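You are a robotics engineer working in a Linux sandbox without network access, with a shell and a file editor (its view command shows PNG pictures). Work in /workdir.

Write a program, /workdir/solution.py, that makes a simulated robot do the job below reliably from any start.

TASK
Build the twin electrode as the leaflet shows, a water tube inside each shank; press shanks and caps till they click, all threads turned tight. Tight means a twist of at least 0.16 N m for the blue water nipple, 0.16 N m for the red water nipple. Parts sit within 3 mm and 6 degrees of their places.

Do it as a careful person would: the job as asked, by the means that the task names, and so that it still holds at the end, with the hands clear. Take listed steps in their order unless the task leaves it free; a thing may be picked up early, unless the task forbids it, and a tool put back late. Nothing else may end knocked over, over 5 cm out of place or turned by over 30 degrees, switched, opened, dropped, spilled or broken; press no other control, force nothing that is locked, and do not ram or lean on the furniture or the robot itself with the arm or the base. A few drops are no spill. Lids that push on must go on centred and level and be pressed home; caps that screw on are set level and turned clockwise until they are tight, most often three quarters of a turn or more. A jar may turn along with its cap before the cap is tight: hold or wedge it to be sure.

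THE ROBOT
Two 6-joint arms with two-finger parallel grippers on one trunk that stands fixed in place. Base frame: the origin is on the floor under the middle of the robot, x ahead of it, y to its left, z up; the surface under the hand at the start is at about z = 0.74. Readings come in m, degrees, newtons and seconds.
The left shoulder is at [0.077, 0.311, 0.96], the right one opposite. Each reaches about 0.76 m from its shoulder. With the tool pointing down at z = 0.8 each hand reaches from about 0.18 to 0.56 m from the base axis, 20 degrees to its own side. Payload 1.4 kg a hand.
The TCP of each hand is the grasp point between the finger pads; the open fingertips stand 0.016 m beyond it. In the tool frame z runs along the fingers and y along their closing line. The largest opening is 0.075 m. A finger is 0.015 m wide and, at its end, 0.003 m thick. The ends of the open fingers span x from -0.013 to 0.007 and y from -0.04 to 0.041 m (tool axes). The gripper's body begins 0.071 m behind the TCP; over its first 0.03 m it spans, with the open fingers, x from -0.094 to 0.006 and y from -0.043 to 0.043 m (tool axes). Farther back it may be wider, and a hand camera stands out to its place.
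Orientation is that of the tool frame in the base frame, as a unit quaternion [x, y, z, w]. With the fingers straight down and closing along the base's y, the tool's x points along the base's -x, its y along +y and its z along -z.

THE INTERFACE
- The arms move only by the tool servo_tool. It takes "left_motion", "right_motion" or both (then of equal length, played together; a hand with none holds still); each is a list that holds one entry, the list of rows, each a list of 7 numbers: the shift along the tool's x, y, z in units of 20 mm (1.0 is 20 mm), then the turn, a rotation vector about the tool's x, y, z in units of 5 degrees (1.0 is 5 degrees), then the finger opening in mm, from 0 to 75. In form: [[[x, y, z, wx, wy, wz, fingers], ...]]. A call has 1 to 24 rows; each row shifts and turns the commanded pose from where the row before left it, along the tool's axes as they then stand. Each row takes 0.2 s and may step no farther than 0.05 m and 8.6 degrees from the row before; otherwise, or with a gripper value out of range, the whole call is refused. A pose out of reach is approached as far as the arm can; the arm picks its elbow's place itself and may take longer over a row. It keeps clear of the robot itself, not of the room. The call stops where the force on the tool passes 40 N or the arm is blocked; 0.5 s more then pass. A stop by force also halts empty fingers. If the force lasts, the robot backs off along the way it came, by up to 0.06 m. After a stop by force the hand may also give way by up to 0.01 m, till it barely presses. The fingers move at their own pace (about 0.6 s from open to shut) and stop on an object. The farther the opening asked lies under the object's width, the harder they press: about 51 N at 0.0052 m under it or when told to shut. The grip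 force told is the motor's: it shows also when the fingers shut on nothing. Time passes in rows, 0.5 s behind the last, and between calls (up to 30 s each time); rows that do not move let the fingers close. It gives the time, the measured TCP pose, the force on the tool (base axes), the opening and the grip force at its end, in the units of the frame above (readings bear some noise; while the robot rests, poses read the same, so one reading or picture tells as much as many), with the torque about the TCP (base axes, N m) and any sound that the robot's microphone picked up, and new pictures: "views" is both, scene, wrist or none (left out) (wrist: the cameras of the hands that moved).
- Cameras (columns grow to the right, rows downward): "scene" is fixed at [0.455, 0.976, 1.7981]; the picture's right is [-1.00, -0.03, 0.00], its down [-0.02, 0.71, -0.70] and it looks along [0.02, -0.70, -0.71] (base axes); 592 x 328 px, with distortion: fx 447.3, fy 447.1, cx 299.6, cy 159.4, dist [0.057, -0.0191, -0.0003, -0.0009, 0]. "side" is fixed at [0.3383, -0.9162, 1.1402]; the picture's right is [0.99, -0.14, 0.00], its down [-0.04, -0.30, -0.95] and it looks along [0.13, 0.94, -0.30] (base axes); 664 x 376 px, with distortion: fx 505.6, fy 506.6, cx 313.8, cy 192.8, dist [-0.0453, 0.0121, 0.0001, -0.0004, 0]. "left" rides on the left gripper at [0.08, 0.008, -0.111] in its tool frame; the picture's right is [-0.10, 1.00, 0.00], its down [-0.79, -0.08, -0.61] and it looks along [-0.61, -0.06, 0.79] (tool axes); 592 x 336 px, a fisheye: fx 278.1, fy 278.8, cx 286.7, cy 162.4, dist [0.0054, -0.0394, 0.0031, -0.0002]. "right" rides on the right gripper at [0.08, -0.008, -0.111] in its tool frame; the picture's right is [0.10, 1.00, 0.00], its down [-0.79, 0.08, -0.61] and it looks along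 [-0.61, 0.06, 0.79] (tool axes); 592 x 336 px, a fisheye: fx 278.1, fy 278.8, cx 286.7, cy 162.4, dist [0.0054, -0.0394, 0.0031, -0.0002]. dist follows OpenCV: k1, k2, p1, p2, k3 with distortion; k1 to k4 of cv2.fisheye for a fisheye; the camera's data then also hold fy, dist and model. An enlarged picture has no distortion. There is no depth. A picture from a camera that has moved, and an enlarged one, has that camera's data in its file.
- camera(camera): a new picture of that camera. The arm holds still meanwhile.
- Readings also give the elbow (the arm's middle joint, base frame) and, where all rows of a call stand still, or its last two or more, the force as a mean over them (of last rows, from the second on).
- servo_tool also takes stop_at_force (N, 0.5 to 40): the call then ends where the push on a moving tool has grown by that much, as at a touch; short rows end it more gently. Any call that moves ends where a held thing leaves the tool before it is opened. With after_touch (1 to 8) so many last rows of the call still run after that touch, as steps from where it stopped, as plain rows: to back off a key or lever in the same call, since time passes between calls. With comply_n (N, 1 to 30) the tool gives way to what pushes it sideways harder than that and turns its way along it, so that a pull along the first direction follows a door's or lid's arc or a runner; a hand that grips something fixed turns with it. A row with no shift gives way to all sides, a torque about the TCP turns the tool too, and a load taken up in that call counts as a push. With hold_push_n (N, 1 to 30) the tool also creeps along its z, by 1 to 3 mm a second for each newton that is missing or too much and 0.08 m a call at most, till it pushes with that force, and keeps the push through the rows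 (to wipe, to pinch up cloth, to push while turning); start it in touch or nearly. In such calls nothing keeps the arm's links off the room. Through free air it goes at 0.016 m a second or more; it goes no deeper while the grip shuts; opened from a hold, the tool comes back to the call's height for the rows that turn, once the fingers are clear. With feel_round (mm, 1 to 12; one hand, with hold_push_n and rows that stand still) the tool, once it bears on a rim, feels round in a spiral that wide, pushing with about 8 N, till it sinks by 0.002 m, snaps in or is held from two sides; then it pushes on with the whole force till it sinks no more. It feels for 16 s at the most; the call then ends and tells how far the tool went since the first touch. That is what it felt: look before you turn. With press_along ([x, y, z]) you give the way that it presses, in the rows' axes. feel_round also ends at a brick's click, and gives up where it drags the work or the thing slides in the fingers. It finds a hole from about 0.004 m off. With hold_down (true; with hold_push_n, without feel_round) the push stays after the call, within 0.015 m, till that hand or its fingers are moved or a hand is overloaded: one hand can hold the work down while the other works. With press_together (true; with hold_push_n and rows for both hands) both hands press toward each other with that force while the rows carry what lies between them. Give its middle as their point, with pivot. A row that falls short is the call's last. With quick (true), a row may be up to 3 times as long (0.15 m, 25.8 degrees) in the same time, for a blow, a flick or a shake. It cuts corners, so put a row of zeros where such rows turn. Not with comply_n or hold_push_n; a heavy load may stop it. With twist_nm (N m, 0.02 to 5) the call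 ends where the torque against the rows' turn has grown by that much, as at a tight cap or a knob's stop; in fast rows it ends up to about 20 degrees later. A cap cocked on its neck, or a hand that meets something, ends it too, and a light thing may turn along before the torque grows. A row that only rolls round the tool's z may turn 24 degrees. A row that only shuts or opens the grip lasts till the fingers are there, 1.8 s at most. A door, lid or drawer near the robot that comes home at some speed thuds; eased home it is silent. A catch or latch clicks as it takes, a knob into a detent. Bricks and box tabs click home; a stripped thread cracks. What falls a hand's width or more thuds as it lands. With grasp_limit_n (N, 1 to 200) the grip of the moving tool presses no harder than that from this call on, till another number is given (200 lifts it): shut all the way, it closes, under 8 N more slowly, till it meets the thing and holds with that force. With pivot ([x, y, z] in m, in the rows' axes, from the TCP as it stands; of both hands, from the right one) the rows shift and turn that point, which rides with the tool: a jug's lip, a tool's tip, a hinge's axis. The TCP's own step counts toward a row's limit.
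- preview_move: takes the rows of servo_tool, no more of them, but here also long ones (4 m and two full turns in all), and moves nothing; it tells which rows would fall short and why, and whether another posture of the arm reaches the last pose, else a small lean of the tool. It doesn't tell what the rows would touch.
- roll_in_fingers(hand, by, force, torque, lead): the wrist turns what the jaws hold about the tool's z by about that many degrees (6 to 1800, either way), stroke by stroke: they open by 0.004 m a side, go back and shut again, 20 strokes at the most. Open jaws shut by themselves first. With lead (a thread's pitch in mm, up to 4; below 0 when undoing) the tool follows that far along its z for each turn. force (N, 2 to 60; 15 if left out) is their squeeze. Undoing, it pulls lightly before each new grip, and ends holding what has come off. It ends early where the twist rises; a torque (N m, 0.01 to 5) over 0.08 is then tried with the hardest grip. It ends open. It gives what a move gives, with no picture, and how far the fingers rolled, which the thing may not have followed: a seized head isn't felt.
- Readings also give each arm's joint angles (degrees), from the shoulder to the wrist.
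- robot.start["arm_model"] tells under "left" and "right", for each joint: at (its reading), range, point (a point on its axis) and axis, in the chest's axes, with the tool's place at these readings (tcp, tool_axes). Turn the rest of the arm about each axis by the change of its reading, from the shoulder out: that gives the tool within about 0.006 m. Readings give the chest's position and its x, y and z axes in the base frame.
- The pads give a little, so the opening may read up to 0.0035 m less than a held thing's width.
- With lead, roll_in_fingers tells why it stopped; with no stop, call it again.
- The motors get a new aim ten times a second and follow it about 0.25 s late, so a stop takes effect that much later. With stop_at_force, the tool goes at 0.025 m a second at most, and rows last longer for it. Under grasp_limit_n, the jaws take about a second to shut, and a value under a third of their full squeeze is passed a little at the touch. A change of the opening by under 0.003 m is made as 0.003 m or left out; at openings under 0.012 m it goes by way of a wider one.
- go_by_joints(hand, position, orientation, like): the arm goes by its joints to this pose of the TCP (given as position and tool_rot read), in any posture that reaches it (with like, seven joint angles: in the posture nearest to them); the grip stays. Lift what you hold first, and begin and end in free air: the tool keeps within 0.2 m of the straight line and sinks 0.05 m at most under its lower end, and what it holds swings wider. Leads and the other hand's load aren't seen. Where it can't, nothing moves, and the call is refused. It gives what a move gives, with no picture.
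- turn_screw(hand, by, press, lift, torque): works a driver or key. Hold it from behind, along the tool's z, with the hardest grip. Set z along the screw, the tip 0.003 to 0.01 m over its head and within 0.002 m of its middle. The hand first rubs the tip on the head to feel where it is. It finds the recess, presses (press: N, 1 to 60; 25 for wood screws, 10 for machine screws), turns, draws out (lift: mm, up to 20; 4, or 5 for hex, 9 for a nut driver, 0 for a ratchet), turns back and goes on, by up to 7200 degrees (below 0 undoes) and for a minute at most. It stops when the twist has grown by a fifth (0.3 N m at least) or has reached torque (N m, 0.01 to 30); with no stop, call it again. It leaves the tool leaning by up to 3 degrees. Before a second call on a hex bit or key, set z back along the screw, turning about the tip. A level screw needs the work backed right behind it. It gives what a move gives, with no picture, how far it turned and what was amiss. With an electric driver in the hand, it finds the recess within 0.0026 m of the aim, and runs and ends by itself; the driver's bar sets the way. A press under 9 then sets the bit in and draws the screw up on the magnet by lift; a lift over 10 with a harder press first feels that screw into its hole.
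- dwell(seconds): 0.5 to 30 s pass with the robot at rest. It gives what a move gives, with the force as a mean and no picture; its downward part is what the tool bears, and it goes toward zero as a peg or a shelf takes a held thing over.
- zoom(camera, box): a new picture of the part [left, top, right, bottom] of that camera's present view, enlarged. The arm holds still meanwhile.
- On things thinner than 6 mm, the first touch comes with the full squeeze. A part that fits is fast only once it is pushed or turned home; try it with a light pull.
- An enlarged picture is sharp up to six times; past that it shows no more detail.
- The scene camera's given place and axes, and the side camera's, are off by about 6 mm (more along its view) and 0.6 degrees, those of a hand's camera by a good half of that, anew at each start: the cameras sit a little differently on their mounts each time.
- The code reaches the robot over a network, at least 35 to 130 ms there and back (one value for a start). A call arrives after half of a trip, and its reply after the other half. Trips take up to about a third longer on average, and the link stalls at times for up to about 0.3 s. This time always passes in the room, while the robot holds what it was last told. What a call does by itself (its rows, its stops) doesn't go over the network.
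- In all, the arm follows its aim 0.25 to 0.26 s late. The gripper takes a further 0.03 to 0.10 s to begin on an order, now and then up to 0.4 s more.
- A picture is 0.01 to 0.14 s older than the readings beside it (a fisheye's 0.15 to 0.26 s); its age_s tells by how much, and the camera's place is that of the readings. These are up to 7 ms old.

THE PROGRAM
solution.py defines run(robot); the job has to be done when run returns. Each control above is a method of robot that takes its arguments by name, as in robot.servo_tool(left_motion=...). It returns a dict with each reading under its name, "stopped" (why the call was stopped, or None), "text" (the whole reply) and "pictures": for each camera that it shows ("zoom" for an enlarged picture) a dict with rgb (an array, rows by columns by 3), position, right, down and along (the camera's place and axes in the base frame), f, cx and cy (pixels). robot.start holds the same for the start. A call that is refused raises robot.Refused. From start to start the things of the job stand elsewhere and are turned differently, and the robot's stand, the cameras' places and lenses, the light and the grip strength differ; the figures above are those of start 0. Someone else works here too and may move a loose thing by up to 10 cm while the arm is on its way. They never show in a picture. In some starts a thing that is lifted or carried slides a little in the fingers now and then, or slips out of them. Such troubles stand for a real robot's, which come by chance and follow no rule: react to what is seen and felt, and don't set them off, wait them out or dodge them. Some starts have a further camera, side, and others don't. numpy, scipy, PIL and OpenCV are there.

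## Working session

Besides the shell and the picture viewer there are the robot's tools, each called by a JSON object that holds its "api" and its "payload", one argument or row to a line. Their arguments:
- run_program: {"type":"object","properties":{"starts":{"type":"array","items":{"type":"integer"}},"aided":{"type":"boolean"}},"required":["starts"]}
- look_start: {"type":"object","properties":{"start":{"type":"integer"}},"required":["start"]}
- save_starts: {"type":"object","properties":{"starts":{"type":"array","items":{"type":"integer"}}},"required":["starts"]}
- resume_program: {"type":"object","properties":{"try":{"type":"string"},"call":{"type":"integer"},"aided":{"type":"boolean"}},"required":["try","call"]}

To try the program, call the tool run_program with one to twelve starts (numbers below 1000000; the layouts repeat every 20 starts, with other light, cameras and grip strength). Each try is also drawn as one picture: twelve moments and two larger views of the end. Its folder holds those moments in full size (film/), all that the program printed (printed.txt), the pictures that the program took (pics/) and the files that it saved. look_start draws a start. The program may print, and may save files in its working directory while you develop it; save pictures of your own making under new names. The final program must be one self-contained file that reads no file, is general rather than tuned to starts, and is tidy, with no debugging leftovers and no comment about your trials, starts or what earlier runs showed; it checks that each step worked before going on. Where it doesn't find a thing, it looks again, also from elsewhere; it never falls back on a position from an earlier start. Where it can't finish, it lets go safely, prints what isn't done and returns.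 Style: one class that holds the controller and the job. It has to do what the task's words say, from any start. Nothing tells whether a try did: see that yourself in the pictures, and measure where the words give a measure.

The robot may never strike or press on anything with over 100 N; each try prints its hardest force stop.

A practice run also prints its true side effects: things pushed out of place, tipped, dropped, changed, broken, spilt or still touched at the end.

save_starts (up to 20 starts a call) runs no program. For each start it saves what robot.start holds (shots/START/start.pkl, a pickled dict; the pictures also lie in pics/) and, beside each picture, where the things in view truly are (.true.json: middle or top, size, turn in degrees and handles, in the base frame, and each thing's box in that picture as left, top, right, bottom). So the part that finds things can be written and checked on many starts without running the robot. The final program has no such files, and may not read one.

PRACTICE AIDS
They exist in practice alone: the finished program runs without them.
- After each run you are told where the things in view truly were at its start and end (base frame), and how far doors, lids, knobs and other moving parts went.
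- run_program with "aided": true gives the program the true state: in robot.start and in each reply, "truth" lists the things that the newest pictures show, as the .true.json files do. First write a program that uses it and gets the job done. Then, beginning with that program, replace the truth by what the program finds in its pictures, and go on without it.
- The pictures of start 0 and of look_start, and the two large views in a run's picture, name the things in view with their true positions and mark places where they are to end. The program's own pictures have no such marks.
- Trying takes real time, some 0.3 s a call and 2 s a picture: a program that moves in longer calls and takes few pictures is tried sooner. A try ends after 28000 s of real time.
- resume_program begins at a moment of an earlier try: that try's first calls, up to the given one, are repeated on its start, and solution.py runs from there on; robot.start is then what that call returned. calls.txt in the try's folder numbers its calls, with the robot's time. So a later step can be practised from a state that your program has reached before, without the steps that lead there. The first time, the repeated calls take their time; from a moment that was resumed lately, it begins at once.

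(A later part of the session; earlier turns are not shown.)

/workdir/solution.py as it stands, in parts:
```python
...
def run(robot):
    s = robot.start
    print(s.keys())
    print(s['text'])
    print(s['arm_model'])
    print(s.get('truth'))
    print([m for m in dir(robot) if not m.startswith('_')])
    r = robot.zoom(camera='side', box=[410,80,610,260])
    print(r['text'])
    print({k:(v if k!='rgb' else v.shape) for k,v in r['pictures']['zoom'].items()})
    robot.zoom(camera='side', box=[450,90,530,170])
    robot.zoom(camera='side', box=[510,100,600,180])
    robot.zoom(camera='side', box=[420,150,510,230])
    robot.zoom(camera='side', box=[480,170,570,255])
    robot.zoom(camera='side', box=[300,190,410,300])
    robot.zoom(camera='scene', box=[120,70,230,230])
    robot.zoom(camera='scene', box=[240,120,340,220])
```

View /workdir/runs/002_start0/pics/001_zoom.png

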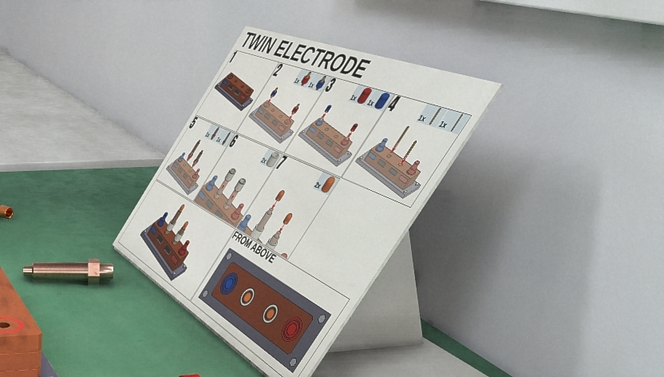

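View /workdir/runs/002_start0/pics/002_zoom.png

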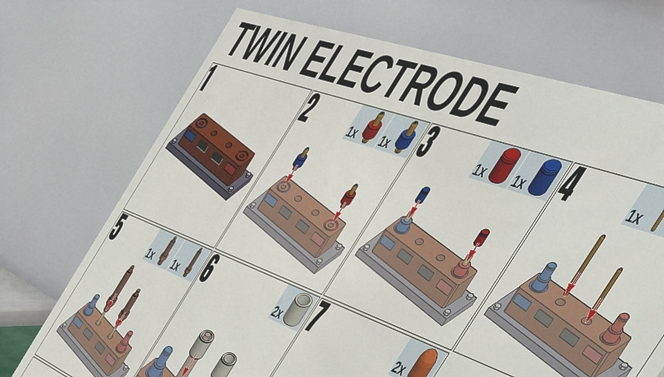

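View /workdir/runs/002_start0/pics/003_zoom.png

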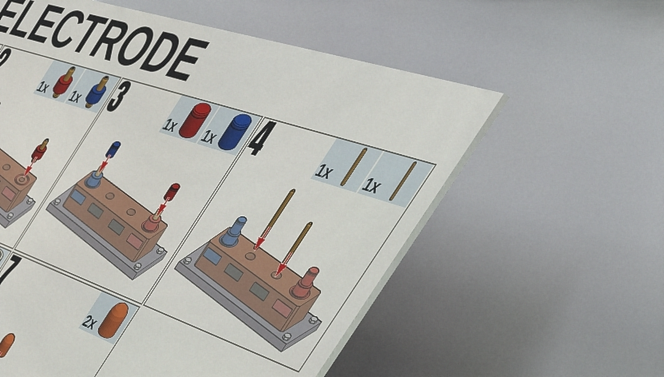

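View /workdir/runs/002_start0/pics/004_zoom.png

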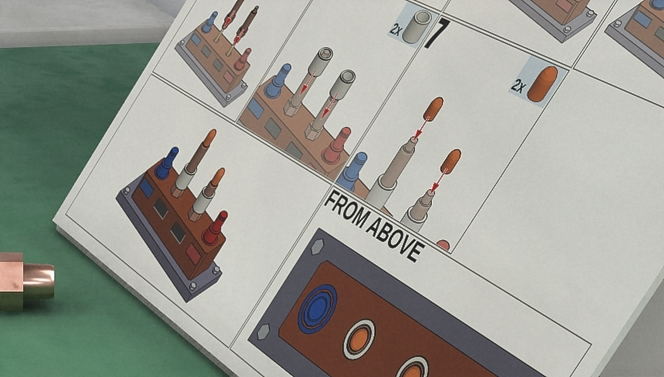

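View /workdir/runs/002_start0/pics/005_zoom.png

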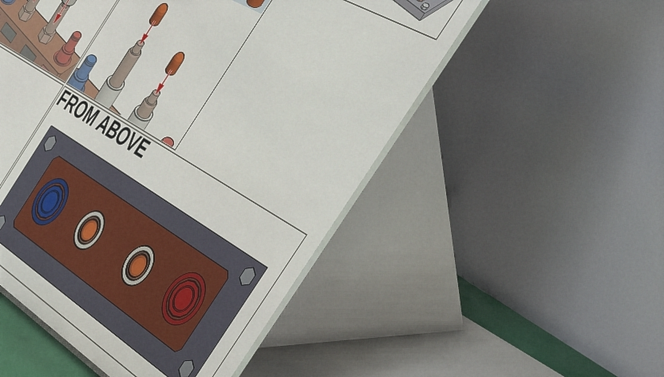

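View /workdir/runs/002_start0/pics/006_zoom.png

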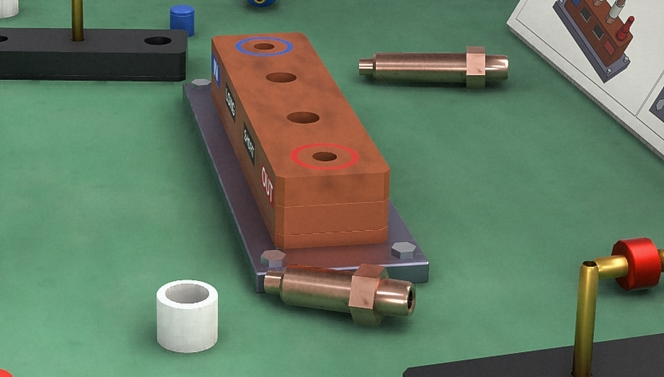

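View /workdir/runs/002_start0/pics/008_zoom.png

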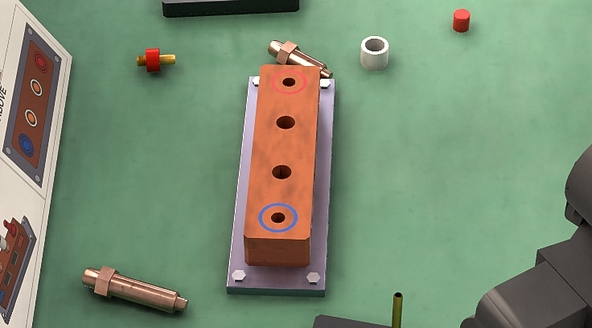

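View /workdir/runs/002_start0/film.png

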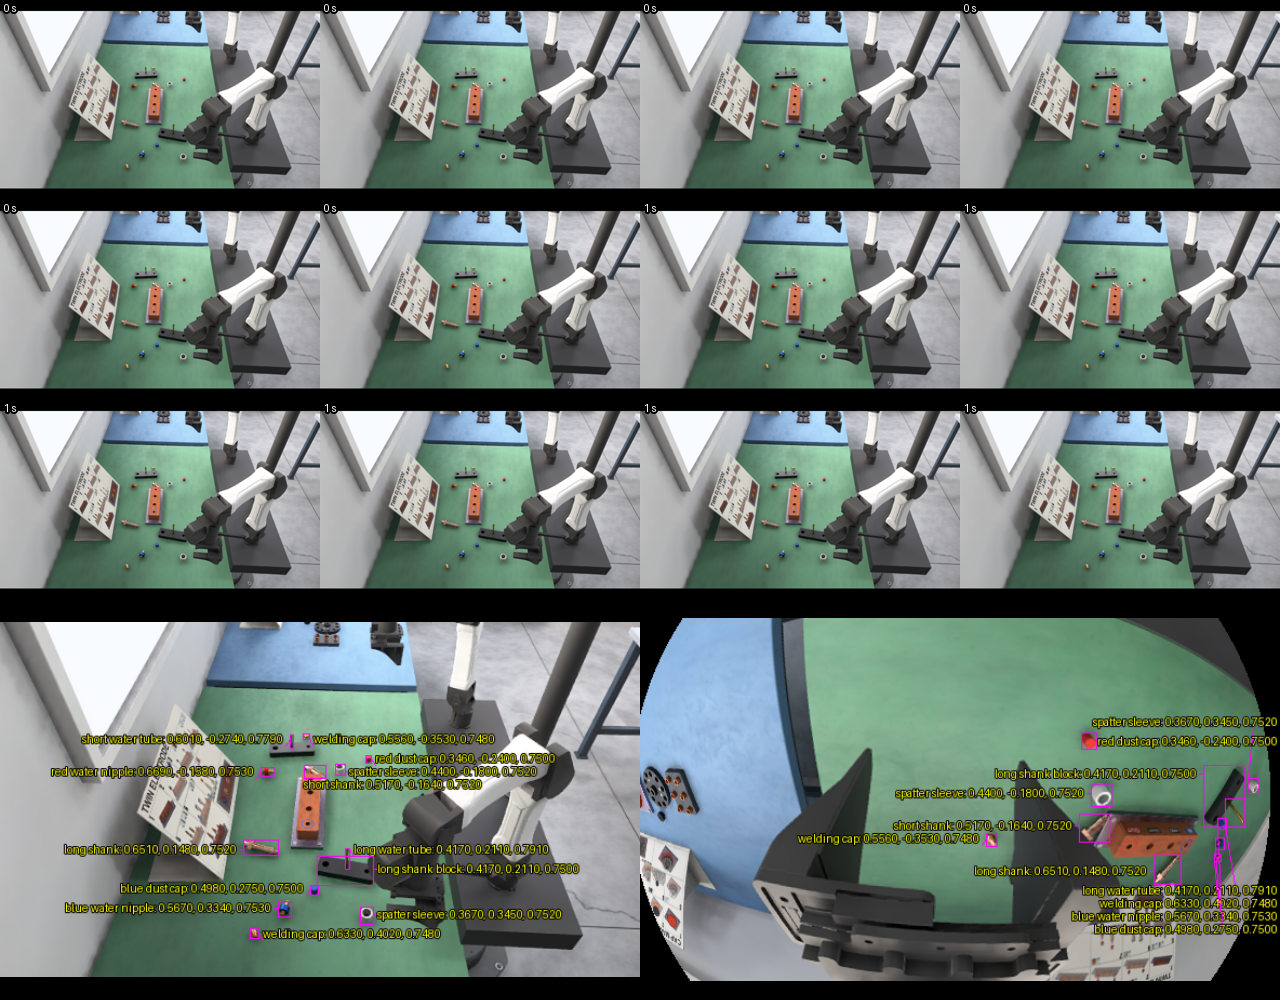

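```bash
cd /workdir; mkdir -p dev; cat > dev/sheet.py <<'EOF'
import pickle, json, numpy as np, cv2
for cam in ['scene','side']:
  for half in range(2):
    ims=[]
    for s in range(half*10,half*10+10):
        st=pickle.load(open(f'shots/{s}/start.pkl','rb'))
        p=st['pictures'][cam]
        im=np.zeros((380,670,3),np.uint8)
        r=p['rgb']; h=min(380,r.shape[0]); w=min(670,r.shape[1])
        im[:h,:w]=r[:h,:w,::-1]
        cv2.putText(im,str(s),(5,25),0,0.9,(0,255,255),2)
        ims.append(im)
        print(s,cam,r.shape,np.round(p['position'],3),np.round(p['along'],2),p['f'])
    while len(ims)%3: ims.append(ims[0]*0)
    cv2.imwrite(f'dev/sheet_{cam}{half}.png',np.vstack([np.hstack(ims[i:i+3]) for i in range(0,len(ims),3)]))
EOF
python3 dev/sheet.py
python3 - <<'EOF'
import json,glob
for s in range(20):
    th={}
    for f in glob.glob(f'/workdir/shots/{s}/pics/*.true.json'):
        for t in json.load(open(f))['things']:
            th[(t['name'],tuple(t['centre']))]=t
    print('---',s)
    for k in sorted(th): 
        t=th[k]; print('  ',t['name'],t['centre'],t['size'],t['yaw'],t['tilt'], [x for x in t if x not in('name','centre','size','yaw','tilt','foot_top_z','box')] or '')
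EOF
```

```text
0 scene (328, 592, 3) [0.455 0.976 1.798] [ 0.02 -0.7  -0.71] 447.3
1 scene (328, 592, 3) [ 0.496 -0.559  1.638] [-0.1   0.56 -0.82] 326.5
2 scene (328, 592, 3) [ 0.624 -0.202  1.503] [-0.33  0.62 -0.71] 351.7
3 scene (328, 592, 3) [0.82  0.62  1.566] [-0.36 -0.46 -0.81] 343.8
4 scene (328, 592, 3) [0.182 0.851 1.457] [ 0.3  -0.72 -0.62] 445.6
5 scene (328, 592, 3) [0.712 0.411 1.598] [-0.34 -0.42 -0.84] 359.1
6 scene (328, 592, 3) [0.78  0.6   1.529] [-0.37 -0.59 -0.72] 353.7
7 scene (328, 592, 3) [0.308 0.919 1.371] [ 0.12 -0.79 -0.6 ] 318.3
8 scene (328, 592, 3) [ 0.759 -0.606  1.546] [-0.3   0.64 -0.71] 363.6
9 scene (328, 592, 3) [0.237 0.614 1.644] [ 0.25 -0.56 -0.79] 412.3
10 scene (328, 592, 3) [0.497 0.792 1.557] [-0.09 -0.68 -0.73] 330.4
11 scene (328, 592, 3) [0.564 0.757 1.435] [-0.14 -0.75 -0.64] 399.9
12 scene (328, 592, 3) [0.289 0.701 1.547] [ 0.15 -0.66 -0.74] 331.8
13 scene (328, 592, 3) [ 0.3   -0.784  1.445] [ 0.16  0.74 -0.66] 366.8
14 scene (328, 592, 3) [0.401 0.641 1.498] [ 0.07 -0.67 -0.74] 422.0
15 scene (328, 592, 3) [ 0.34  -0.604  1.614] [ 0.11  0.59 -0.8 ] 387.9
16 scene (328, 592, 3) [ 0.622 -0.636  1.572] [-0.26  0.6  -0.75] 372.2
17 scene (328, 592, 3) [0.833 0.68  1.61 ] [-0.45 -0.46 -0.77] 351.3
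18 scene (328, 592, 3) [ 0.769 -0.574  1.633] [-0.26  0.51 -0.82] 313.6
19 scene (328, 592, 3) [0.312 0.836 1.452] [ 0.16 -0.72 -0.68] 363.1
0 side (376, 664, 3) [ 0.338 -0.916  1.14 ] [ 0.13  0.94 -0.3 ] 505.6
1 side (376, 664, 3) [ 0.05  -0.784  1.088] [ 0.42  0.87 -0.26] 500.1
2 side (376, 664, 3) [-0.443  0.801  1.223] [ 0.77 -0.46 -0.44] 460.7
3 side (376, 664, 3) [ 0.251 -0.779  1.125] [ 0.23  0.93 -0.29] 498.8
4 side (376, 664, 3) [-0.142  1.245  1.143] [ 0.51 -0.84 -0.19] 505.6
5 side (376, 664, 3) [0.233 0.728 1.239] [ 0.23 -0.87 -0.44] 458.1
6 side (376, 664, 3) [ 0.174 -0.8    1.284] [ 0.33  0.81 -0.48] 463.4
7 side (376, 664, 3) [ 0.142 -0.748  1.067] [ 0.37  0.9  -0.24] 496.4
8 side (376, 664, 3) [-0.136  0.731  1.193] [ 0.63 -0.65 -0.42] 498.2
9 side (376, 664, 3) [-0.137 -1.062  1.233] [ 0.43  0.85 -0.3 ] 505.6
10 side (376, 664, 3) [-0.088  0.83   1.214] [ 0.56 -0.76 -0.33] 505.6
11 side (376, 664, 3) [ 0.019 -0.764  1.129] [ 0.45  0.83 -0.32] 505.6
12 side (376, 664, 3) [ 0.202 -0.782  1.105] [ 0.3   0.92 -0.26] 505.6
13 side (376, 664, 3) [-0.008  0.702  1.161] [ 0.48 -0.8  -0.36] 505.6
14 side (376, 664, 3) [-0.14   1.02   1.164] [ 0.48 -0.85 -0.22] 505.6
15 side (376, 664, 3) [0.072 1.196 1.336] [ 0.27 -0.88 -0.38] 505.6
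16 side (376, 664, 3) [0.137 0.923 1.16 ] [ 0.35 -0.88 -0.31] 505.6
17 side (376, 664, 3) [ 0.136 -0.727  1.138] [ 0.35  0.88 -0.31] 489.8
18 side (376, 664, 3) [0.074 0.751 1.077] [ 0.46 -0.85 -0.27] 505.6
19 side (376, 664, 3) [-0.196  1.126  1.291] [ 0.54 -0.76 -0.37] 505.6
--- 0
   blue dust cap [0.498, 0.275, 0.75] [0.018, 0.018, 0.02] -81.0 0 
   blue water nipple [0.567, 0.334, 0.753] [0.026, 0.026, 0.04] -104.0 90 
   long shank [0.651, 0.148, 0.752] [0.025, 0.029, 0.098] 164.0 92 
   long shank block [0.417, 0.211, 0.75] [0.05, 0.15, 0.021] -100.0 0 
   long water tube [0.417, 0.211, 0.791] [0.008, 0.008, 0.094] -100.0 0 
   red dust cap [0.346, -0.24, 0.75] [0.018, 0.018, 0.02] -51.0 0 
   red water nipple [0.669, -0.158, 0.753] [0.026, 0.026, 0.04] -173.0 90 
   short shank [0.517, -0.164, 0.752] [0.025, 0.029, 0.074] 148.0 94 
   short water tube [0.601, -0.274, 0.779] [0.008, 0.008, 0.07] -83.0 0 
   spatter sleeve [0.367, 0.345, 0.752] [0.03, 0.028, 0.024] -39.0 0 
   spatter sleeve [0.44, -0.18, 0.752] [0.03, 0.028, 0.024] -46.0 0 
   welding cap [0.556, -0.353, 0.748] [0.016, 0.016, 0.02] -149.0 90 
   welding cap [0.633, 0.402, 0.748] [0.016, 0.016, 0.02] 121.0 90 
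--- 1
   blue dust cap [0.475, 0.37, 0.75] [0.018, 0.018, 0.02] -38.0 0 
   blue water nipple [0.433, 0.132, 0.753] [0.026, 0.026, 0.04] 179.0 90 
   long shank [0.583, 0.063, 0.752] [0.025, 0.029, 0.098] 94.0 92 
   long shank block [0.416, 0.303, 0.75] [0.05, 0.15, 0.021] -86.0 0 
   long water tube [0.416, 0.303, 0.791] [0.008, 0.008, 0.094] -86.0 0 
   red dust cap [0.558, -0.163, 0.75] [0.018, 0.018, 0.02] 90.0 0 
   red water nipple [0.655, -0.156, 0.753] [0.026, 0.026, 0.04] -155.0 90 
   short shank [0.66, -0.019, 0.752] [0.025, 0.029, 0.074] -23.0 94 
   short shank block [0.471, -0.079, 0.75] [0.05, 0.15, 0.021] -96.0 0 
   short water tube [0.471, -0.079, 0.779] [0.008, 0.008, 0.07] -96.0 0 
   spatter sleeve [0.544, -0.211, 0.752] [0.03, 0.028, 0.024] 13.0 0 
   spatter sleeve [0.571, 0.399, 0.752] [0.03, 0.028, 0.024] -146.0 0 
   welding cap [0.44, -0.346, 0.748] [0.016, 0.016, 0.02] 144.0 90 
   welding cap [0.656, 0.406, 0.748] [0.016, 0.016, 0.02] 83.0 90 
--- 2
   blue dust cap [0.037, 0.501, 0.75] [0.018, 0.018, 0.02] 145.0 0 
   blue water nipple [0.451, 0.547, 0.753] [0.026, 0.026, 0.04] 152.0 90 
   long shank [0.48, 0.422, 0.752] [0.025, 0.029, 0.098] -39.0 92 
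   long shank block [0.278, 0.653, 0.75] [0.05, 0.15, 0.021] -46.0 0 
   long water tube [0.278, 0.653, 0.791] [0.008, 0.008, 0.094] -46.0 0 
   red dust cap [0.423, 0.29, 0.75] [0.018, 0.018, 0.02] 134.0 0 
   red water nipple [0.253, 0.353, 0.753] [0.026, 0.026, 0.04] -126.0 90 
   short shank [0.654, 0.298, 0.752] [0.025, 0.029, 0.074] 51.0 94 
   short shank block [0.507, 0.205, 0.75] [0.05, 0.15, 0.021] -18.0 0 
   short water tube [0.507, 0.205, 0.779] [0.008, 0.008, 0.07] -18.0 0 
   spatter sleeve [0.072, 0.698, 0.752] [0.03, 0.028, 0.024] 38.0 0 
   spatter sleeve [0.323, 0.248, 0.752] [0.03, 0.028, 0.024] 15.0 0 
   welding cap [0.201, 0.546, 0.748] [0.016, 0.016, 0.02] 121.0 90 
   welding cap [0.632, 0.199, 0.748] [0.016, 0.016, 0.02] -154.0 90 
--- 3
   blue dust cap [0.393, 0.403, 0.75] [0.018, 0.018, 0.02] -47.0 0 
   blue water nipple [0.395, 0.188, 0.753] [0.026, 0.026, 0.04] -29.0 90 
   long shank [0.68, 0.392, 0.752] [0.025, 0.029, 0.098] 10.0 92 
   long shank block [0.504, 0.428, 0.75] [0.05, 0.15, 0.021] -107.0 0 
   long water tube [0.504, 0.428, 0.791] [0.008, 0.008, 0.094] -107.0 0 
   red dust cap [0.308, 0.026, 0.75] [0.018, 0.018, 0.02] 24.0 0 
   red water nipple [0.385, 0.061, 0.753] [0.026, 0.026, 0.04] -135.0 90 
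   short shank [0.441, -0.225, 0.752] [0.025, 0.029, 0.074] 112.0 94 
   short shank block [0.641, -0.08, 0.75] [0.05, 0.15, 0.021] -103.0 0 
   short water tube [0.641, -0.08, 0.779] [0.008, 0.008, 0.07] -103.0 0 
   spatter sleeve [0.274, 0.261, 0.752] [0.03, 0.028, 0.024] -56.0 0 
   spatter sleeve [0.67, -0.152, 0.752] [0.03, 0.028, 0.024] -87.0 0 
   welding cap [0.469, 0.009, 0.748] [0.016, 0.016, 0.02] 68.0 90 
   welding cap [0.612, 0.274, 0.748] [0.016, 0.016, 0.02] -33.0 90 
--- 4
   blue dust cap [0.631, 0.083, 0.75] [0.018, 0.018, 0.02] -10.0 0 
   blue water nipple [0.622, 0.27, 0.753] [0.026, 0.026, 0.04] 15.0 90 
   long shank [0.556, 0.253, 0.752] [0.025, 0.029, 0.098] 57.0 93 
   long shank block [0.491, 0.338, 0.75] [0.05, 0.15, 0.021] -99.0 0 
   long water tube [0.491, 0.338, 0.791] [0.008, 0.008, 0.094] -99.0 0 
   red dust cap [0.552, -0.085, 0.75] [0.018, 0.018, 0.02] 71.0 0 
   red water nipple [0.42, -0.071, 0.753] [0.026, 0.026, 0.04] -122.0 90 
   short shank [0.526, -0.292, 0.752] [0.025, 0.029, 0.074] -114.0 94 
   short shank block [0.588, -0.166, 0.75] [0.05, 0.15, 0.021] -88.0 0 
   short water tube [0.588, -0.166, 0.779] [0.008, 0.008, 0.07] -88.0 0 
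   spatter sleeve [0.394, 0.044, 0.752] [0.03, 0.028, 0.024] -126.0 0 
   spatter sleeve [0.419, 0.19, 0.752] [0.03, 0.028, 0.024] 70.0 0 
   welding cap [0.446, 0.019, 0.748] [0.016, 0.016, 0.02] -124.0 90 
   welding cap [0.658, 0.498, 0.748] [0.016, 0.016, 0.02] 95.0 90 
--- 5
   blue dust cap [0.399, -0.134, 0.75] [0.018, 0.018, 0.02] 29.0 0 
   blue water nipple [0.394, 0.247, 0.753] [0.026, 0.026, 0.04] -59.0 90 
   long shank [0.592, 0.062, 0.752] [0.025, 0.029, 0.098] 130.0 92 
   long shank block [0.503, 0.173, 0.75] [0.05, 0.15, 0.021] -93.0 0 
   long water tube [0.503, 0.173, 0.791] [0.008, 0.008, 0.094] -93.0 0 
   red dust cap [0.333, -0.171, 0.75] [0.018, 0.018, 0.02] -23.0 0 
   red water nipple [0.618, -0.071, 0.753] [0.026, 0.026, 0.04] 129.0 90 
   short shank [0.32, -0.355, 0.752] [0.025, 0.029, 0.074] 148.0 94 
   short shank block [0.614, -0.304, 0.75] [0.05, 0.15, 0.021] -67.0 0 
   short water tube [0.614, -0.304, 0.779] [0.008, 0.008, 0.07] -67.0 0 
   spatter sleeve [0.379, -0.247, 0.752] [0.03, 0.028, 0.024] 155.0 0 
   spatter sleeve [0.387, -0.033, 0.752] [0.03, 0.028, 0.024] -73.0 0 
   welding cap [0.585, 0.248, 0.748] [0.016, 0.016, 0.02] 144.0 90 
   welding cap [0.626, -0.106, 0.748] [0.016, 0.016, 0.02] 93.0 90 
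--- 6
   blue dust cap [0.656, 0.253, 0.75] [0.018, 0.018, 0.02] 71.0 0 
   blue water nipple [0.466, 0.356, 0.753] [0.026, 0.026, 0.04] 16.0 90 
   long shank [0.432, 0.183, 0.752] [0.025, 0.029, 0.098] 12.0 92 
   long shank block [0.529, 0.234, 0.75] [0.05, 0.15, 0.021] -107.0 0 
   long water tube [0.529, 0.234, 0.791] [0.008, 0.008, 0.094] -107.0 0 
   red dust cap [0.346, -0.114, 0.75] [0.018, 0.018, 0.02] -168.0 0 
   red water nipple [0.576, -0.297, 0.753] [0.026, 0.026, 0.04] 150.0 90 
   short shank [0.609, -0.382, 0.752] [0.025, 0.029, 0.074] -14.0 94 
   short shank block [0.473, -0.275, 0.75] [0.05, 0.15, 0.021] -86.0 0 
   short water tube [0.473, -0.275, 0.779] [0.008, 0.008, 0.07] -86.0 0 
   spatter sleeve [0.593, -0.169, 0.752] [0.03, 0.028, 0.024] 96.0 0 
   spatter sleeve [0.655, -0.001, 0.752] [0.03, 0.028, 0.024] 42.0 0 
   welding cap [0.339, 0.327, 0.748] [0.016, 0.016, 0.02] -17.0 90 
   welding cap [0.454, -0.36, 0.748] [0.016, 0.016, 0.02] -179.0 90 
--- 7
   blue dust cap [0.502, 0.281, 0.75] [0.018, 0.018, 0.02] 160.0 0 
   blue water nipple [0.41, 0.346, 0.753] [0.026, 0.026, 0.04] -76.0 90 
   long shank [0.684, 0.047, 0.752] [0.025, 0.029, 0.098] -124.0 92 
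   long shank block [0.567, 0.349, 0.75] [0.05, 0.15, 0.021] -99.0 0 
   long water tube [0.567, 0.349, 0.791] [0.008, 0.008, 0.094] -99.0 0 
   red dust cap [0.515, -0.216, 0.75] [0.018, 0.018, 0.02] 63.0 0 
   red water nipple [0.596, 0.038, 0.753] [0.026, 0.026, 0.04] -151.0 90 
   short shank [0.486, -0.287, 0.752] [0.025, 0.029, 0.074] 59.0 94 
   short shank block [0.554, -0.129, 0.75] [0.05, 0.15, 0.021] -58.0 0 
   short water tube [0.554, -0.129, 0.779] [0.008, 0.008, 0.07] -58.0 0 
   spatter sleeve [0.38, 0.17, 0.752] [0.03, 0.028, 0.024] -60.0 0 
   spatter sleeve [0.385, -0.066, 0.752] [0.03, 0.028, 0.024] 9.0 0 
   welding cap [0.375, 0.547, 0.748] [0.016, 0.016, 0.02] -126.0 90 
   welding cap [0.649, -0.239, 0.748] [0.016, 0.016, 0.02] -59.0 90 
--- 8
   blue dust cap [0.551, 0.48, 0.75] [0.018, 0.018, 0.02] -21.0 0 
   blue water nipple [0.458, 0.423, 0.753] [0.026, 0.026, 0.04] -24.0 90 
   long shank [0.582, 0.279, 0.752] [0.025, 0.029, 0.098] -55.0 93 
   long shank block [0.529, 0.396, 0.75] [0.05, 0.15, 0.021] -78.0 0 
   long water tube [0.529, 0.396, 0.791] [0.008, 0.008, 0.094] -78.0 0 
   red dust cap [0.431, 0.083, 0.75] [0.018, 0.018, 0.02] -45.0 0 
   red water nipple [0.394, -0.05, 0.753] [0.026, 0.026, 0.04] 106.0 90 
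   short shank [0.634, 0.012, 0.752] [0.025, 0.029, 0.074] 161.0 94 
   short water tube [0.636, -0.1, 0.779] [0.008, 0.008, 0.07] -100.0 0 
   spatter sleeve [0.384, 0.505, 0.752] [0.03, 0.028, 0.024] -57.0 0 
   spatter sleeve [0.56, -0.277, 0.752] [0.03, 0.028, 0.024] -162.0 0 
   welding cap [0.317, 0.232, 0.748] [0.016, 0.016, 0.02] -43.0 90 
   welding cap [0.498, -0.046, 0.748] [0.016, 0.016, 0.02] -156.0 90 
--- 9
   blue dust cap [0.533, 0.22, 0.75] [0.018, 0.018, 0.02] -131.0 0 
   blue water nipple [0.349, -0.011, 0.753] [0.026, 0.026, 0.04] -60.0 90 
   long shank [0.349, 0.059, 0.752] [0.025, 0.029, 0.098] -86.0 92 
   long shank block [0.564, 0.319, 0.75] [0.05, 0.15, 0.021] -95.0 0 
   long water tube [0.564, 0.319, 0.791] [0.008, 0.008, 0.094] -95.0 0 
   red dust cap [0.43, -0.05, 0.75] [0.018, 0.018, 0.02] -121.0 0 
   red water nipple [0.33, -0.36, 0.753] [0.026, 0.026, 0.04] 124.0 90 
   short shank [0.383, -0.364, 0.752] [0.025, 0.029, 0.074] -151.0 94 
   short shank block [0.474, -0.209, 0.75] [0.05, 0.15, 0.021] -59.0 0 
   short water tube [0.474, -0.209, 0.779] [0.008, 0.008, 0.07] -59.0 0 
   spatter sleeve [0.411, 0.057, 0.752] [0.03, 0.028, 0.024] 90.0 0 
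   spatter sleeve [0.425, 0.328, 0.752] [0.03, 0.028, 0.024] 39.0 0 
   welding cap [0.594, -0.175, 0.748] [0.016, 0.016, 0.02] 80.0 90 
   welding cap [0.605, 0.191, 0.748] [0.016, 0.016, 0.02] -69.0 90 
--- 10
   blue dust cap [0.599, 0.144, 0.75] [0.018, 0.018, 0.02] 164.0 0 
   blue water nipple [0.376, 0.28, 0.753] [0.026, 0.026, 0.04] -107.0 90 
   long shank [0.44, 0.106, 0.755] [0.025, 0.029, 0.098] -114.0 98 
   long shank block [0.529, 0.279, 0.75] [0.05, 0.15, 0.021] -91.0 0 
   long water tube [0.529, 0.279, 0.791] [0.008, 0.008, 0.094] -91.0 0 
   red dust cap [0.619, -0.27, 0.75] [0.018, 0.018, 0.02] -12.0 0 
   red water nipple [0.606, -0.115, 0.753] [0.026, 0.026, 0.04] 135.0 90 
   short shank [0.416, -0.107, 0.752] [0.025, 0.029, 0.074] 89.0 94 
   short shank block [0.542, -0.188, 0.75] [0.05, 0.15, 0.021] -93.0 0 
   short water tube [0.542, -0.188, 0.779] [0.008, 0.008, 0.07] -93.0 0 
   spatter sleeve [0.349, -0.162, 0.752] [0.03, 0.028, 0.024] -165.0 0 
   spatter sleeve [0.458, 0.341, 0.752] [0.03, 0.028, 0.024] -124.0 0 
   welding cap [0.535, -0.294, 0.748] [0.016, 0.016, 0.02] -90.0 90 
   welding cap [0.726, 0.422, 0.748] [0.016, 0.016, 0.02] 152.0 90 
--- 11
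   blue dust cap [0.67, 0.144, 0.75] [0.018, 0.018, 0.02] -125.0 0 
   blue water nipple [0.537, 0.231, 0.753] [0.026, 0.026, 0.04] 45.0 90 
   long shank [0.349, 0.337, 0.752] [0.025, 0.029, 0.098] -11.0 92 
   long shank block [0.445, 0.257, 0.75] [0.05, 0.15, 0.021] -90.0 0 
   long water tube [0.445, 0.257, 0.791] [0.008, 0.008, 0.094] -90.0 0 
   red dust cap [0.376, 0.003, 0.75] [0.018, 0.018, 0.02] 140.0 0 
   red water nipple [0.452, 0.011, 0.753] [0.026, 0.026, 0.04] -55.0 90 
   short shank [0.679, -0.267, 0.752] [0.025, 0.029, 0.074] 95.0 94 
   short shank block [0.541, -0.184, 0.75] [0.05, 0.15, 0.021] -101.0 0 
   short water tube [0.541, -0.184, 0.779] [0.008, 0.008, 0.07] -101.0 0 
   spatter sleeve [0.311, -0.277, 0.752] [0.03, 0.028, 0.024] -47.0 0 
   spatter sleeve [0.339, 0.161, 0.752] [0.03, 0.028, 0.024] 27.0 0 
   welding cap [0.33, 0.009, 0.748] [0.016, 0.016, 0.02] 150.0 90 
   welding cap [0.383, 0.068, 0.748] [0.016, 0.016, 0.02] 2.0 90 
--- 12
   blue dust cap [0.658, 0.139, 0.75] [0.018, 0.018, 0.02] 100.0 0 
   blue water nipple [0.531, 0.423, 0.753] [0.026, 0.026, 0.04] -119.0 90 
   long shank [0.358, 0.134, 0.752] [0.025, 0.029, 0.098] 19.0 92 
   long shank block [0.414, 0.242, 0.75] [0.05, 0.15, 0.021] -98.0 0 
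   long water tube [0.414, 0.242, 0.791] [0.008, 0.008, 0.094] -98.0 0 
   red dust cap [0.637, 0.101, 0.75] [0.018, 0.018, 0.02] 69.0 0 
   red water nipple [0.423, 0.027, 0.753] [0.026, 0.026, 0.04] -142.0 90 
   short shank [0.676, -0.035, 0.752] [0.025, 0.029, 0.074] -28.0 94 
   short shank block [0.561, -0.195, 0.75] [0.05, 0.15, 0.021] -80.0 0 
   short water tube [0.561, -0.195, 0.779] [0.008, 0.008, 0.07] -80.0 0 
   spatter sleeve [0.424, 0.137, 0.752] [0.03, 0.028, 0.024] 96.0 0 
   spatter sleeve [0.597, -0.294, 0.752] [0.03, 0.028, 0.024] 22.0 0 
   welding cap [0.341, 0.014, 0.748] [0.016, 0.016, 0.02] -57.0 90 
   welding cap [0.429, 0.311, 0.748] [0.016, 0.016, 0.02] -103.0 90 
--- 13
   blue dust cap [0.735, 0.135, 0.75] [0.018, 0.018, 0.02] 71.0 0 
   blue water nipple [0.487, 0.194, 0.756] [0.026, 0.026, 0.04] 64.0 53 
   long shank [0.497, 0.297, 0.752] [0.025, 0.029, 0.098] 112.0 92 
   long shank block [0.497, 0.144, 0.75] [0.05, 0.15, 0.021] -107.0 0 
   long water tube [0.497, 0.144, 0.791] [0.008, 0.008, 0.094] -107.0 0 
   red dust cap [0.326, -0.114, 0.75] [0.018, 0.018, 0.02] 98.0 0 
   red water nipple [0.506, -0.288, 0.753] [0.026, 0.026, 0.04] 167.0 90 
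   short shank [0.628, -0.42, 0.752] [0.025, 0.029, 0.074] 33.0 94 
   short shank block [0.398, -0.325, 0.75] [0.05, 0.15, 0.021] -88.0 0 
   short water tube [0.398, -0.325, 0.779] [0.008, 0.008, 0.07] -88.0 0 
   spatter sleeve [0.336, 0.066, 0.752] [0.03, 0.028, 0.024] 55.0 0 
   spatter sleeve [0.371, -0.163, 0.752] [0.03, 0.028, 0.024] -70.0 0 
   welding cap [0.469, -0.082, 0.748] [0.016, 0.016, 0.02] 109.0 90 
   welding cap [0.728, 0.044, 0.748] [0.016, 0.016, 0.02] 80.0 90 
--- 14
   blue dust cap [0.633, 0.308, 0.75] [0.018, 0.018, 0.02] 48.0 0 
   blue water nipple [0.564, 0.215, 0.753] [0.026, 0.026, 0.04] -39.0 117 
   long shank [0.395, -0.037, 0.752] [0.025, 0.029, 0.098] -142.0 92 
   long shank block [0.457, 0.24, 0.75] [0.05, 0.15, 0.021] -85.0 0 
   long water tube [0.457, 0.24, 0.791] [0.008, 0.008, 0.094] -85.0 0 
   red dust cap [0.414, -0.11, 0.75] [0.018, 0.018, 0.02] -135.0 0 
   red water nipple [0.608, -0.395, 0.753] [0.026, 0.026, 0.04] -178.0 90 
   short shank [0.762, -0.233, 0.752] [0.025, 0.029, 0.074] 168.0 94 
   short shank block [0.508, -0.284, 0.75] [0.05, 0.15, 0.021] -100.0 0 
   short water tube [0.508, -0.284, 0.779] [0.008, 0.008, 0.07] -100.0 0 
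   spatter sleeve [0.355, -0.157, 0.752] [0.03, 0.028, 0.024] -127.0 0 
   spatter sleeve [0.384, 0.152, 0.752] [0.03, 0.028, 0.024] -121.0 0 
   welding cap [0.381, -0.283, 0.748] [0.016, 0.016, 0.02] -18.0 90 
   welding cap [0.633, 0.118, 0.748] [0.016, 0.016, 0.02] 162.0 90 
--- 15
   blue dust cap [0.686, 0.367, 0.75] [0.018, 0.018, 0.02] -125.0 0 
   blue water nipple [0.422, 0.112, 0.753] [0.026, 0.026, 0.04] -3.0 90 
   long shank [0.601, 0.115, 0.752] [0.025, 0.029, 0.098] -8.0 92 
   long shank block [0.416, 0.278, 0.75] [0.05, 0.15, 0.021] -80.0 0 
   long water tube [0.416, 0.278, 0.791] [0.008, 0.008, 0.094] -80.0 0 
   red dust cap [0.392, -0.315, 0.75] [0.018, 0.018, 0.02] -94.0 0 
   red water nipple [0.61, -0.271, 0.753] [0.026, 0.026, 0.04] 157.0 90 
   short shank [0.735, -0.149, 0.752] [0.025, 0.029, 0.074] 41.0 94 
   short shank block [0.45, -0.216, 0.75] [0.05, 0.15, 0.021] -85.0 0 
   short water tube [0.45, -0.216, 0.779] [0.008, 0.008, 0.07] -85.0 0 
   spatter sleeve [0.293, -0.061, 0.752] [0.03, 0.028, 0.024] 31.0 0 
   spatter sleeve [0.697, 0.311, 0.752] [0.03, 0.028, 0.024] -121.0 0 
   welding cap [0.375, 0.021, 0.748] [0.016, 0.016, 0.02] -150.0 90 
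   welding cap [0.528, 0.316, 0.748] [0.016, 0.016, 0.02] 53.0 90 
--- 16
   blue dust cap [0.404, 0.054, 0.75] [0.018, 0.018, 0.02] -27.0 0 
   blue water nipple [0.396, -0.052, 0.753] [0.026, 0.026, 0.04] -3.0 90 
   long shank [0.43, 0.353, 0.752] [0.025, 0.029, 0.098] -169.0 92 
   long shank block [0.502, 0.272, 0.75] [0.05, 0.15, 0.021] -78.0 0 
   long water tube [0.502, 0.272, 0.791] [0.008, 0.008, 0.094] -78.0 0 
   red dust cap [0.401, -0.255, 0.75] [0.018, 0.018, 0.02] 114.0 0 
   red water nipple [0.525, -0.311, 0.753] [0.026, 0.026, 0.04] -140.0 90 
   short shank [0.621, -0.057, 0.752] [0.025, 0.029, 0.074] 90.0 94 
   short shank block [0.522, -0.24, 0.75] [0.05, 0.15, 0.021] -86.0 0 
   short water tube [0.522, -0.24, 0.779] [0.008, 0.008, 0.07] -86.0 0 
   spatter sleeve [0.387, -0.158, 0.752] [0.03, 0.028, 0.024] 128.0 0 
   spatter sleeve [0.676, 0.372, 0.752] [0.03, 0.028, 0.024] -101.0 0 
   welding cap [0.304, -0.19, 0.748] [0.016, 0.016, 0.02] -51.0 90 
   welding cap [0.639, 0.184, 0.748] [0.016, 0.016, 0.02] -167.0 90 
--- 17
   blue dust cap [0.294, 0.391, 0.75] [0.018, 0.018, 0.02] -159.0 0 
   blue water nipple [0.435, 0.52, 0.753] [0.026, 0.026, 0.04] 101.0 90 
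   long shank [0.644, 0.287, 0.752] [0.025, 0.029, 0.098] -10.0 92 
   long shank block [0.543, 0.369, 0.75] [0.05, 0.15, 0.021] -97.0 0 
   long water tube [0.543, 0.369, 0.791] [0.008, 0.008, 0.094] -97.0 0 
   red dust cap [0.603, 0.043, 0.75] [0.018, 0.018, 0.02] -54.0 0 
   red water nipple [0.591, -0.06, 0.753] [0.026, 0.026, 0.04] -79.0 90 
   short shank [0.333, -0.027, 0.752] [0.025, 0.029, 0.074] 142.0 94 
   short shank block [0.55, -0.134, 0.75] [0.05, 0.15, 0.021] -64.0 0 
   short water tube [0.55, -0.134, 0.779] [0.008, 0.008, 0.07] -64.0 0 
   spatter sleeve [0.407, 0.209, 0.752] [0.03, 0.028, 0.024] 25.0 0 
   spatter sleeve [0.43, -0.249, 0.752] [0.03, 0.028, 0.024] 26.0 0 
   welding cap [0.536, -0.267, 0.748] [0.016, 0.016, 0.02] 67.0 90 
   welding cap [0.63, 0.171, 0.748] [0.016, 0.016, 0.02] 84.0 90 
--- 18
   blue dust cap [0.446, 0.138, 0.75] [0.018, 0.018, 0.02] -86.0 0 
   blue water nipple [0.669, 0.218, 0.753] [0.026, 0.026, 0.04] 56.0 90 
   long shank [0.319, 0.076, 0.752] [0.025, 0.029, 0.098] 114.0 92 
   long shank block [0.499, 0.215, 0.75] [0.05, 0.15, 0.021] -86.0 0 
   long water tube [0.499, 0.215, 0.791] [0.008, 0.008, 0.094] -86.0 0 
   red dust cap [0.582, -0.37, 0.75] [0.018, 0.018, 0.02] 105.0 0 
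   red water nipple [0.392, -0.094, 0.753] [0.026, 0.026, 0.04] 68.0 90 
   short shank [0.555, -0.445, 0.752] [0.025, 0.029, 0.074] -53.0 94 
   short shank block [0.521, -0.256, 0.75] [0.05, 0.15, 0.021] -69.0 0 
   short water tube [0.521, -0.256, 0.779] [0.008, 0.008, 0.07] -69.0 0 
   spatter sleeve [0.378, 0.278, 0.752] [0.03, 0.028, 0.024] -173.0 0 
   spatter sleeve [0.403, 0.01, 0.752] [0.03, 0.028, 0.024] 133.0 0 
   welding cap [0.444, -0.075, 0.748] [0.016, 0.016, 0.02] -163.0 90 
   welding cap [0.61, 0.297, 0.748] [0.016, 0.016, 0.02] -9.0 90 
--- 19
   blue dust cap [0.537, 0.413, 0.75] [0.018, 0.018, 0.02] -56.0 0 
   blue water nipple [0.459, 0.483, 0.753] [0.026, 0.026, 0.04] 18.0 90 
   long shank [0.664, 0.318, 0.752] [0.025, 0.029, 0.098] -87.0 92 
   long shank block [0.502, 0.305, 0.75] [0.05, 0.15, 0.021] -92.0 0 
   long water tube [0.502, 0.305, 0.791] [0.008, 0.008, 0.094] -92.0 0 
   red dust cap [0.643, -0.136, 0.75] [0.018, 0.018, 0.02] 75.0 0 
   red water nipple [0.617, 0.041, 0.753] [0.026, 0.026, 0.04] 166.0 90 
   short shank [0.497, -0.074, 0.752] [0.025, 0.029, 0.074] -42.0 94 
   short shank block [0.503, -0.167, 0.75] [0.05, 0.15, 0.021] -114.0 0 
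   short water tube [0.503, -0.167, 0.779] [0.008, 0.008, 0.07] -114.0 0 
   spatter sleeve [0.352, 0.282, 0.752] [0.03, 0.028, 0.024] -44.0 0 
   spatter sleeve [0.415, 0.053, 0.752] [0.03, 0.028, 0.024] 116.0 0 
   welding cap [0.409, 0.143, 0.748] [0.016, 0.016, 0.02] -1.0 90 
   welding cap [0.569, -0.078, 0.748] [0.016, 0.016, 0.02] 85.0 90 
```

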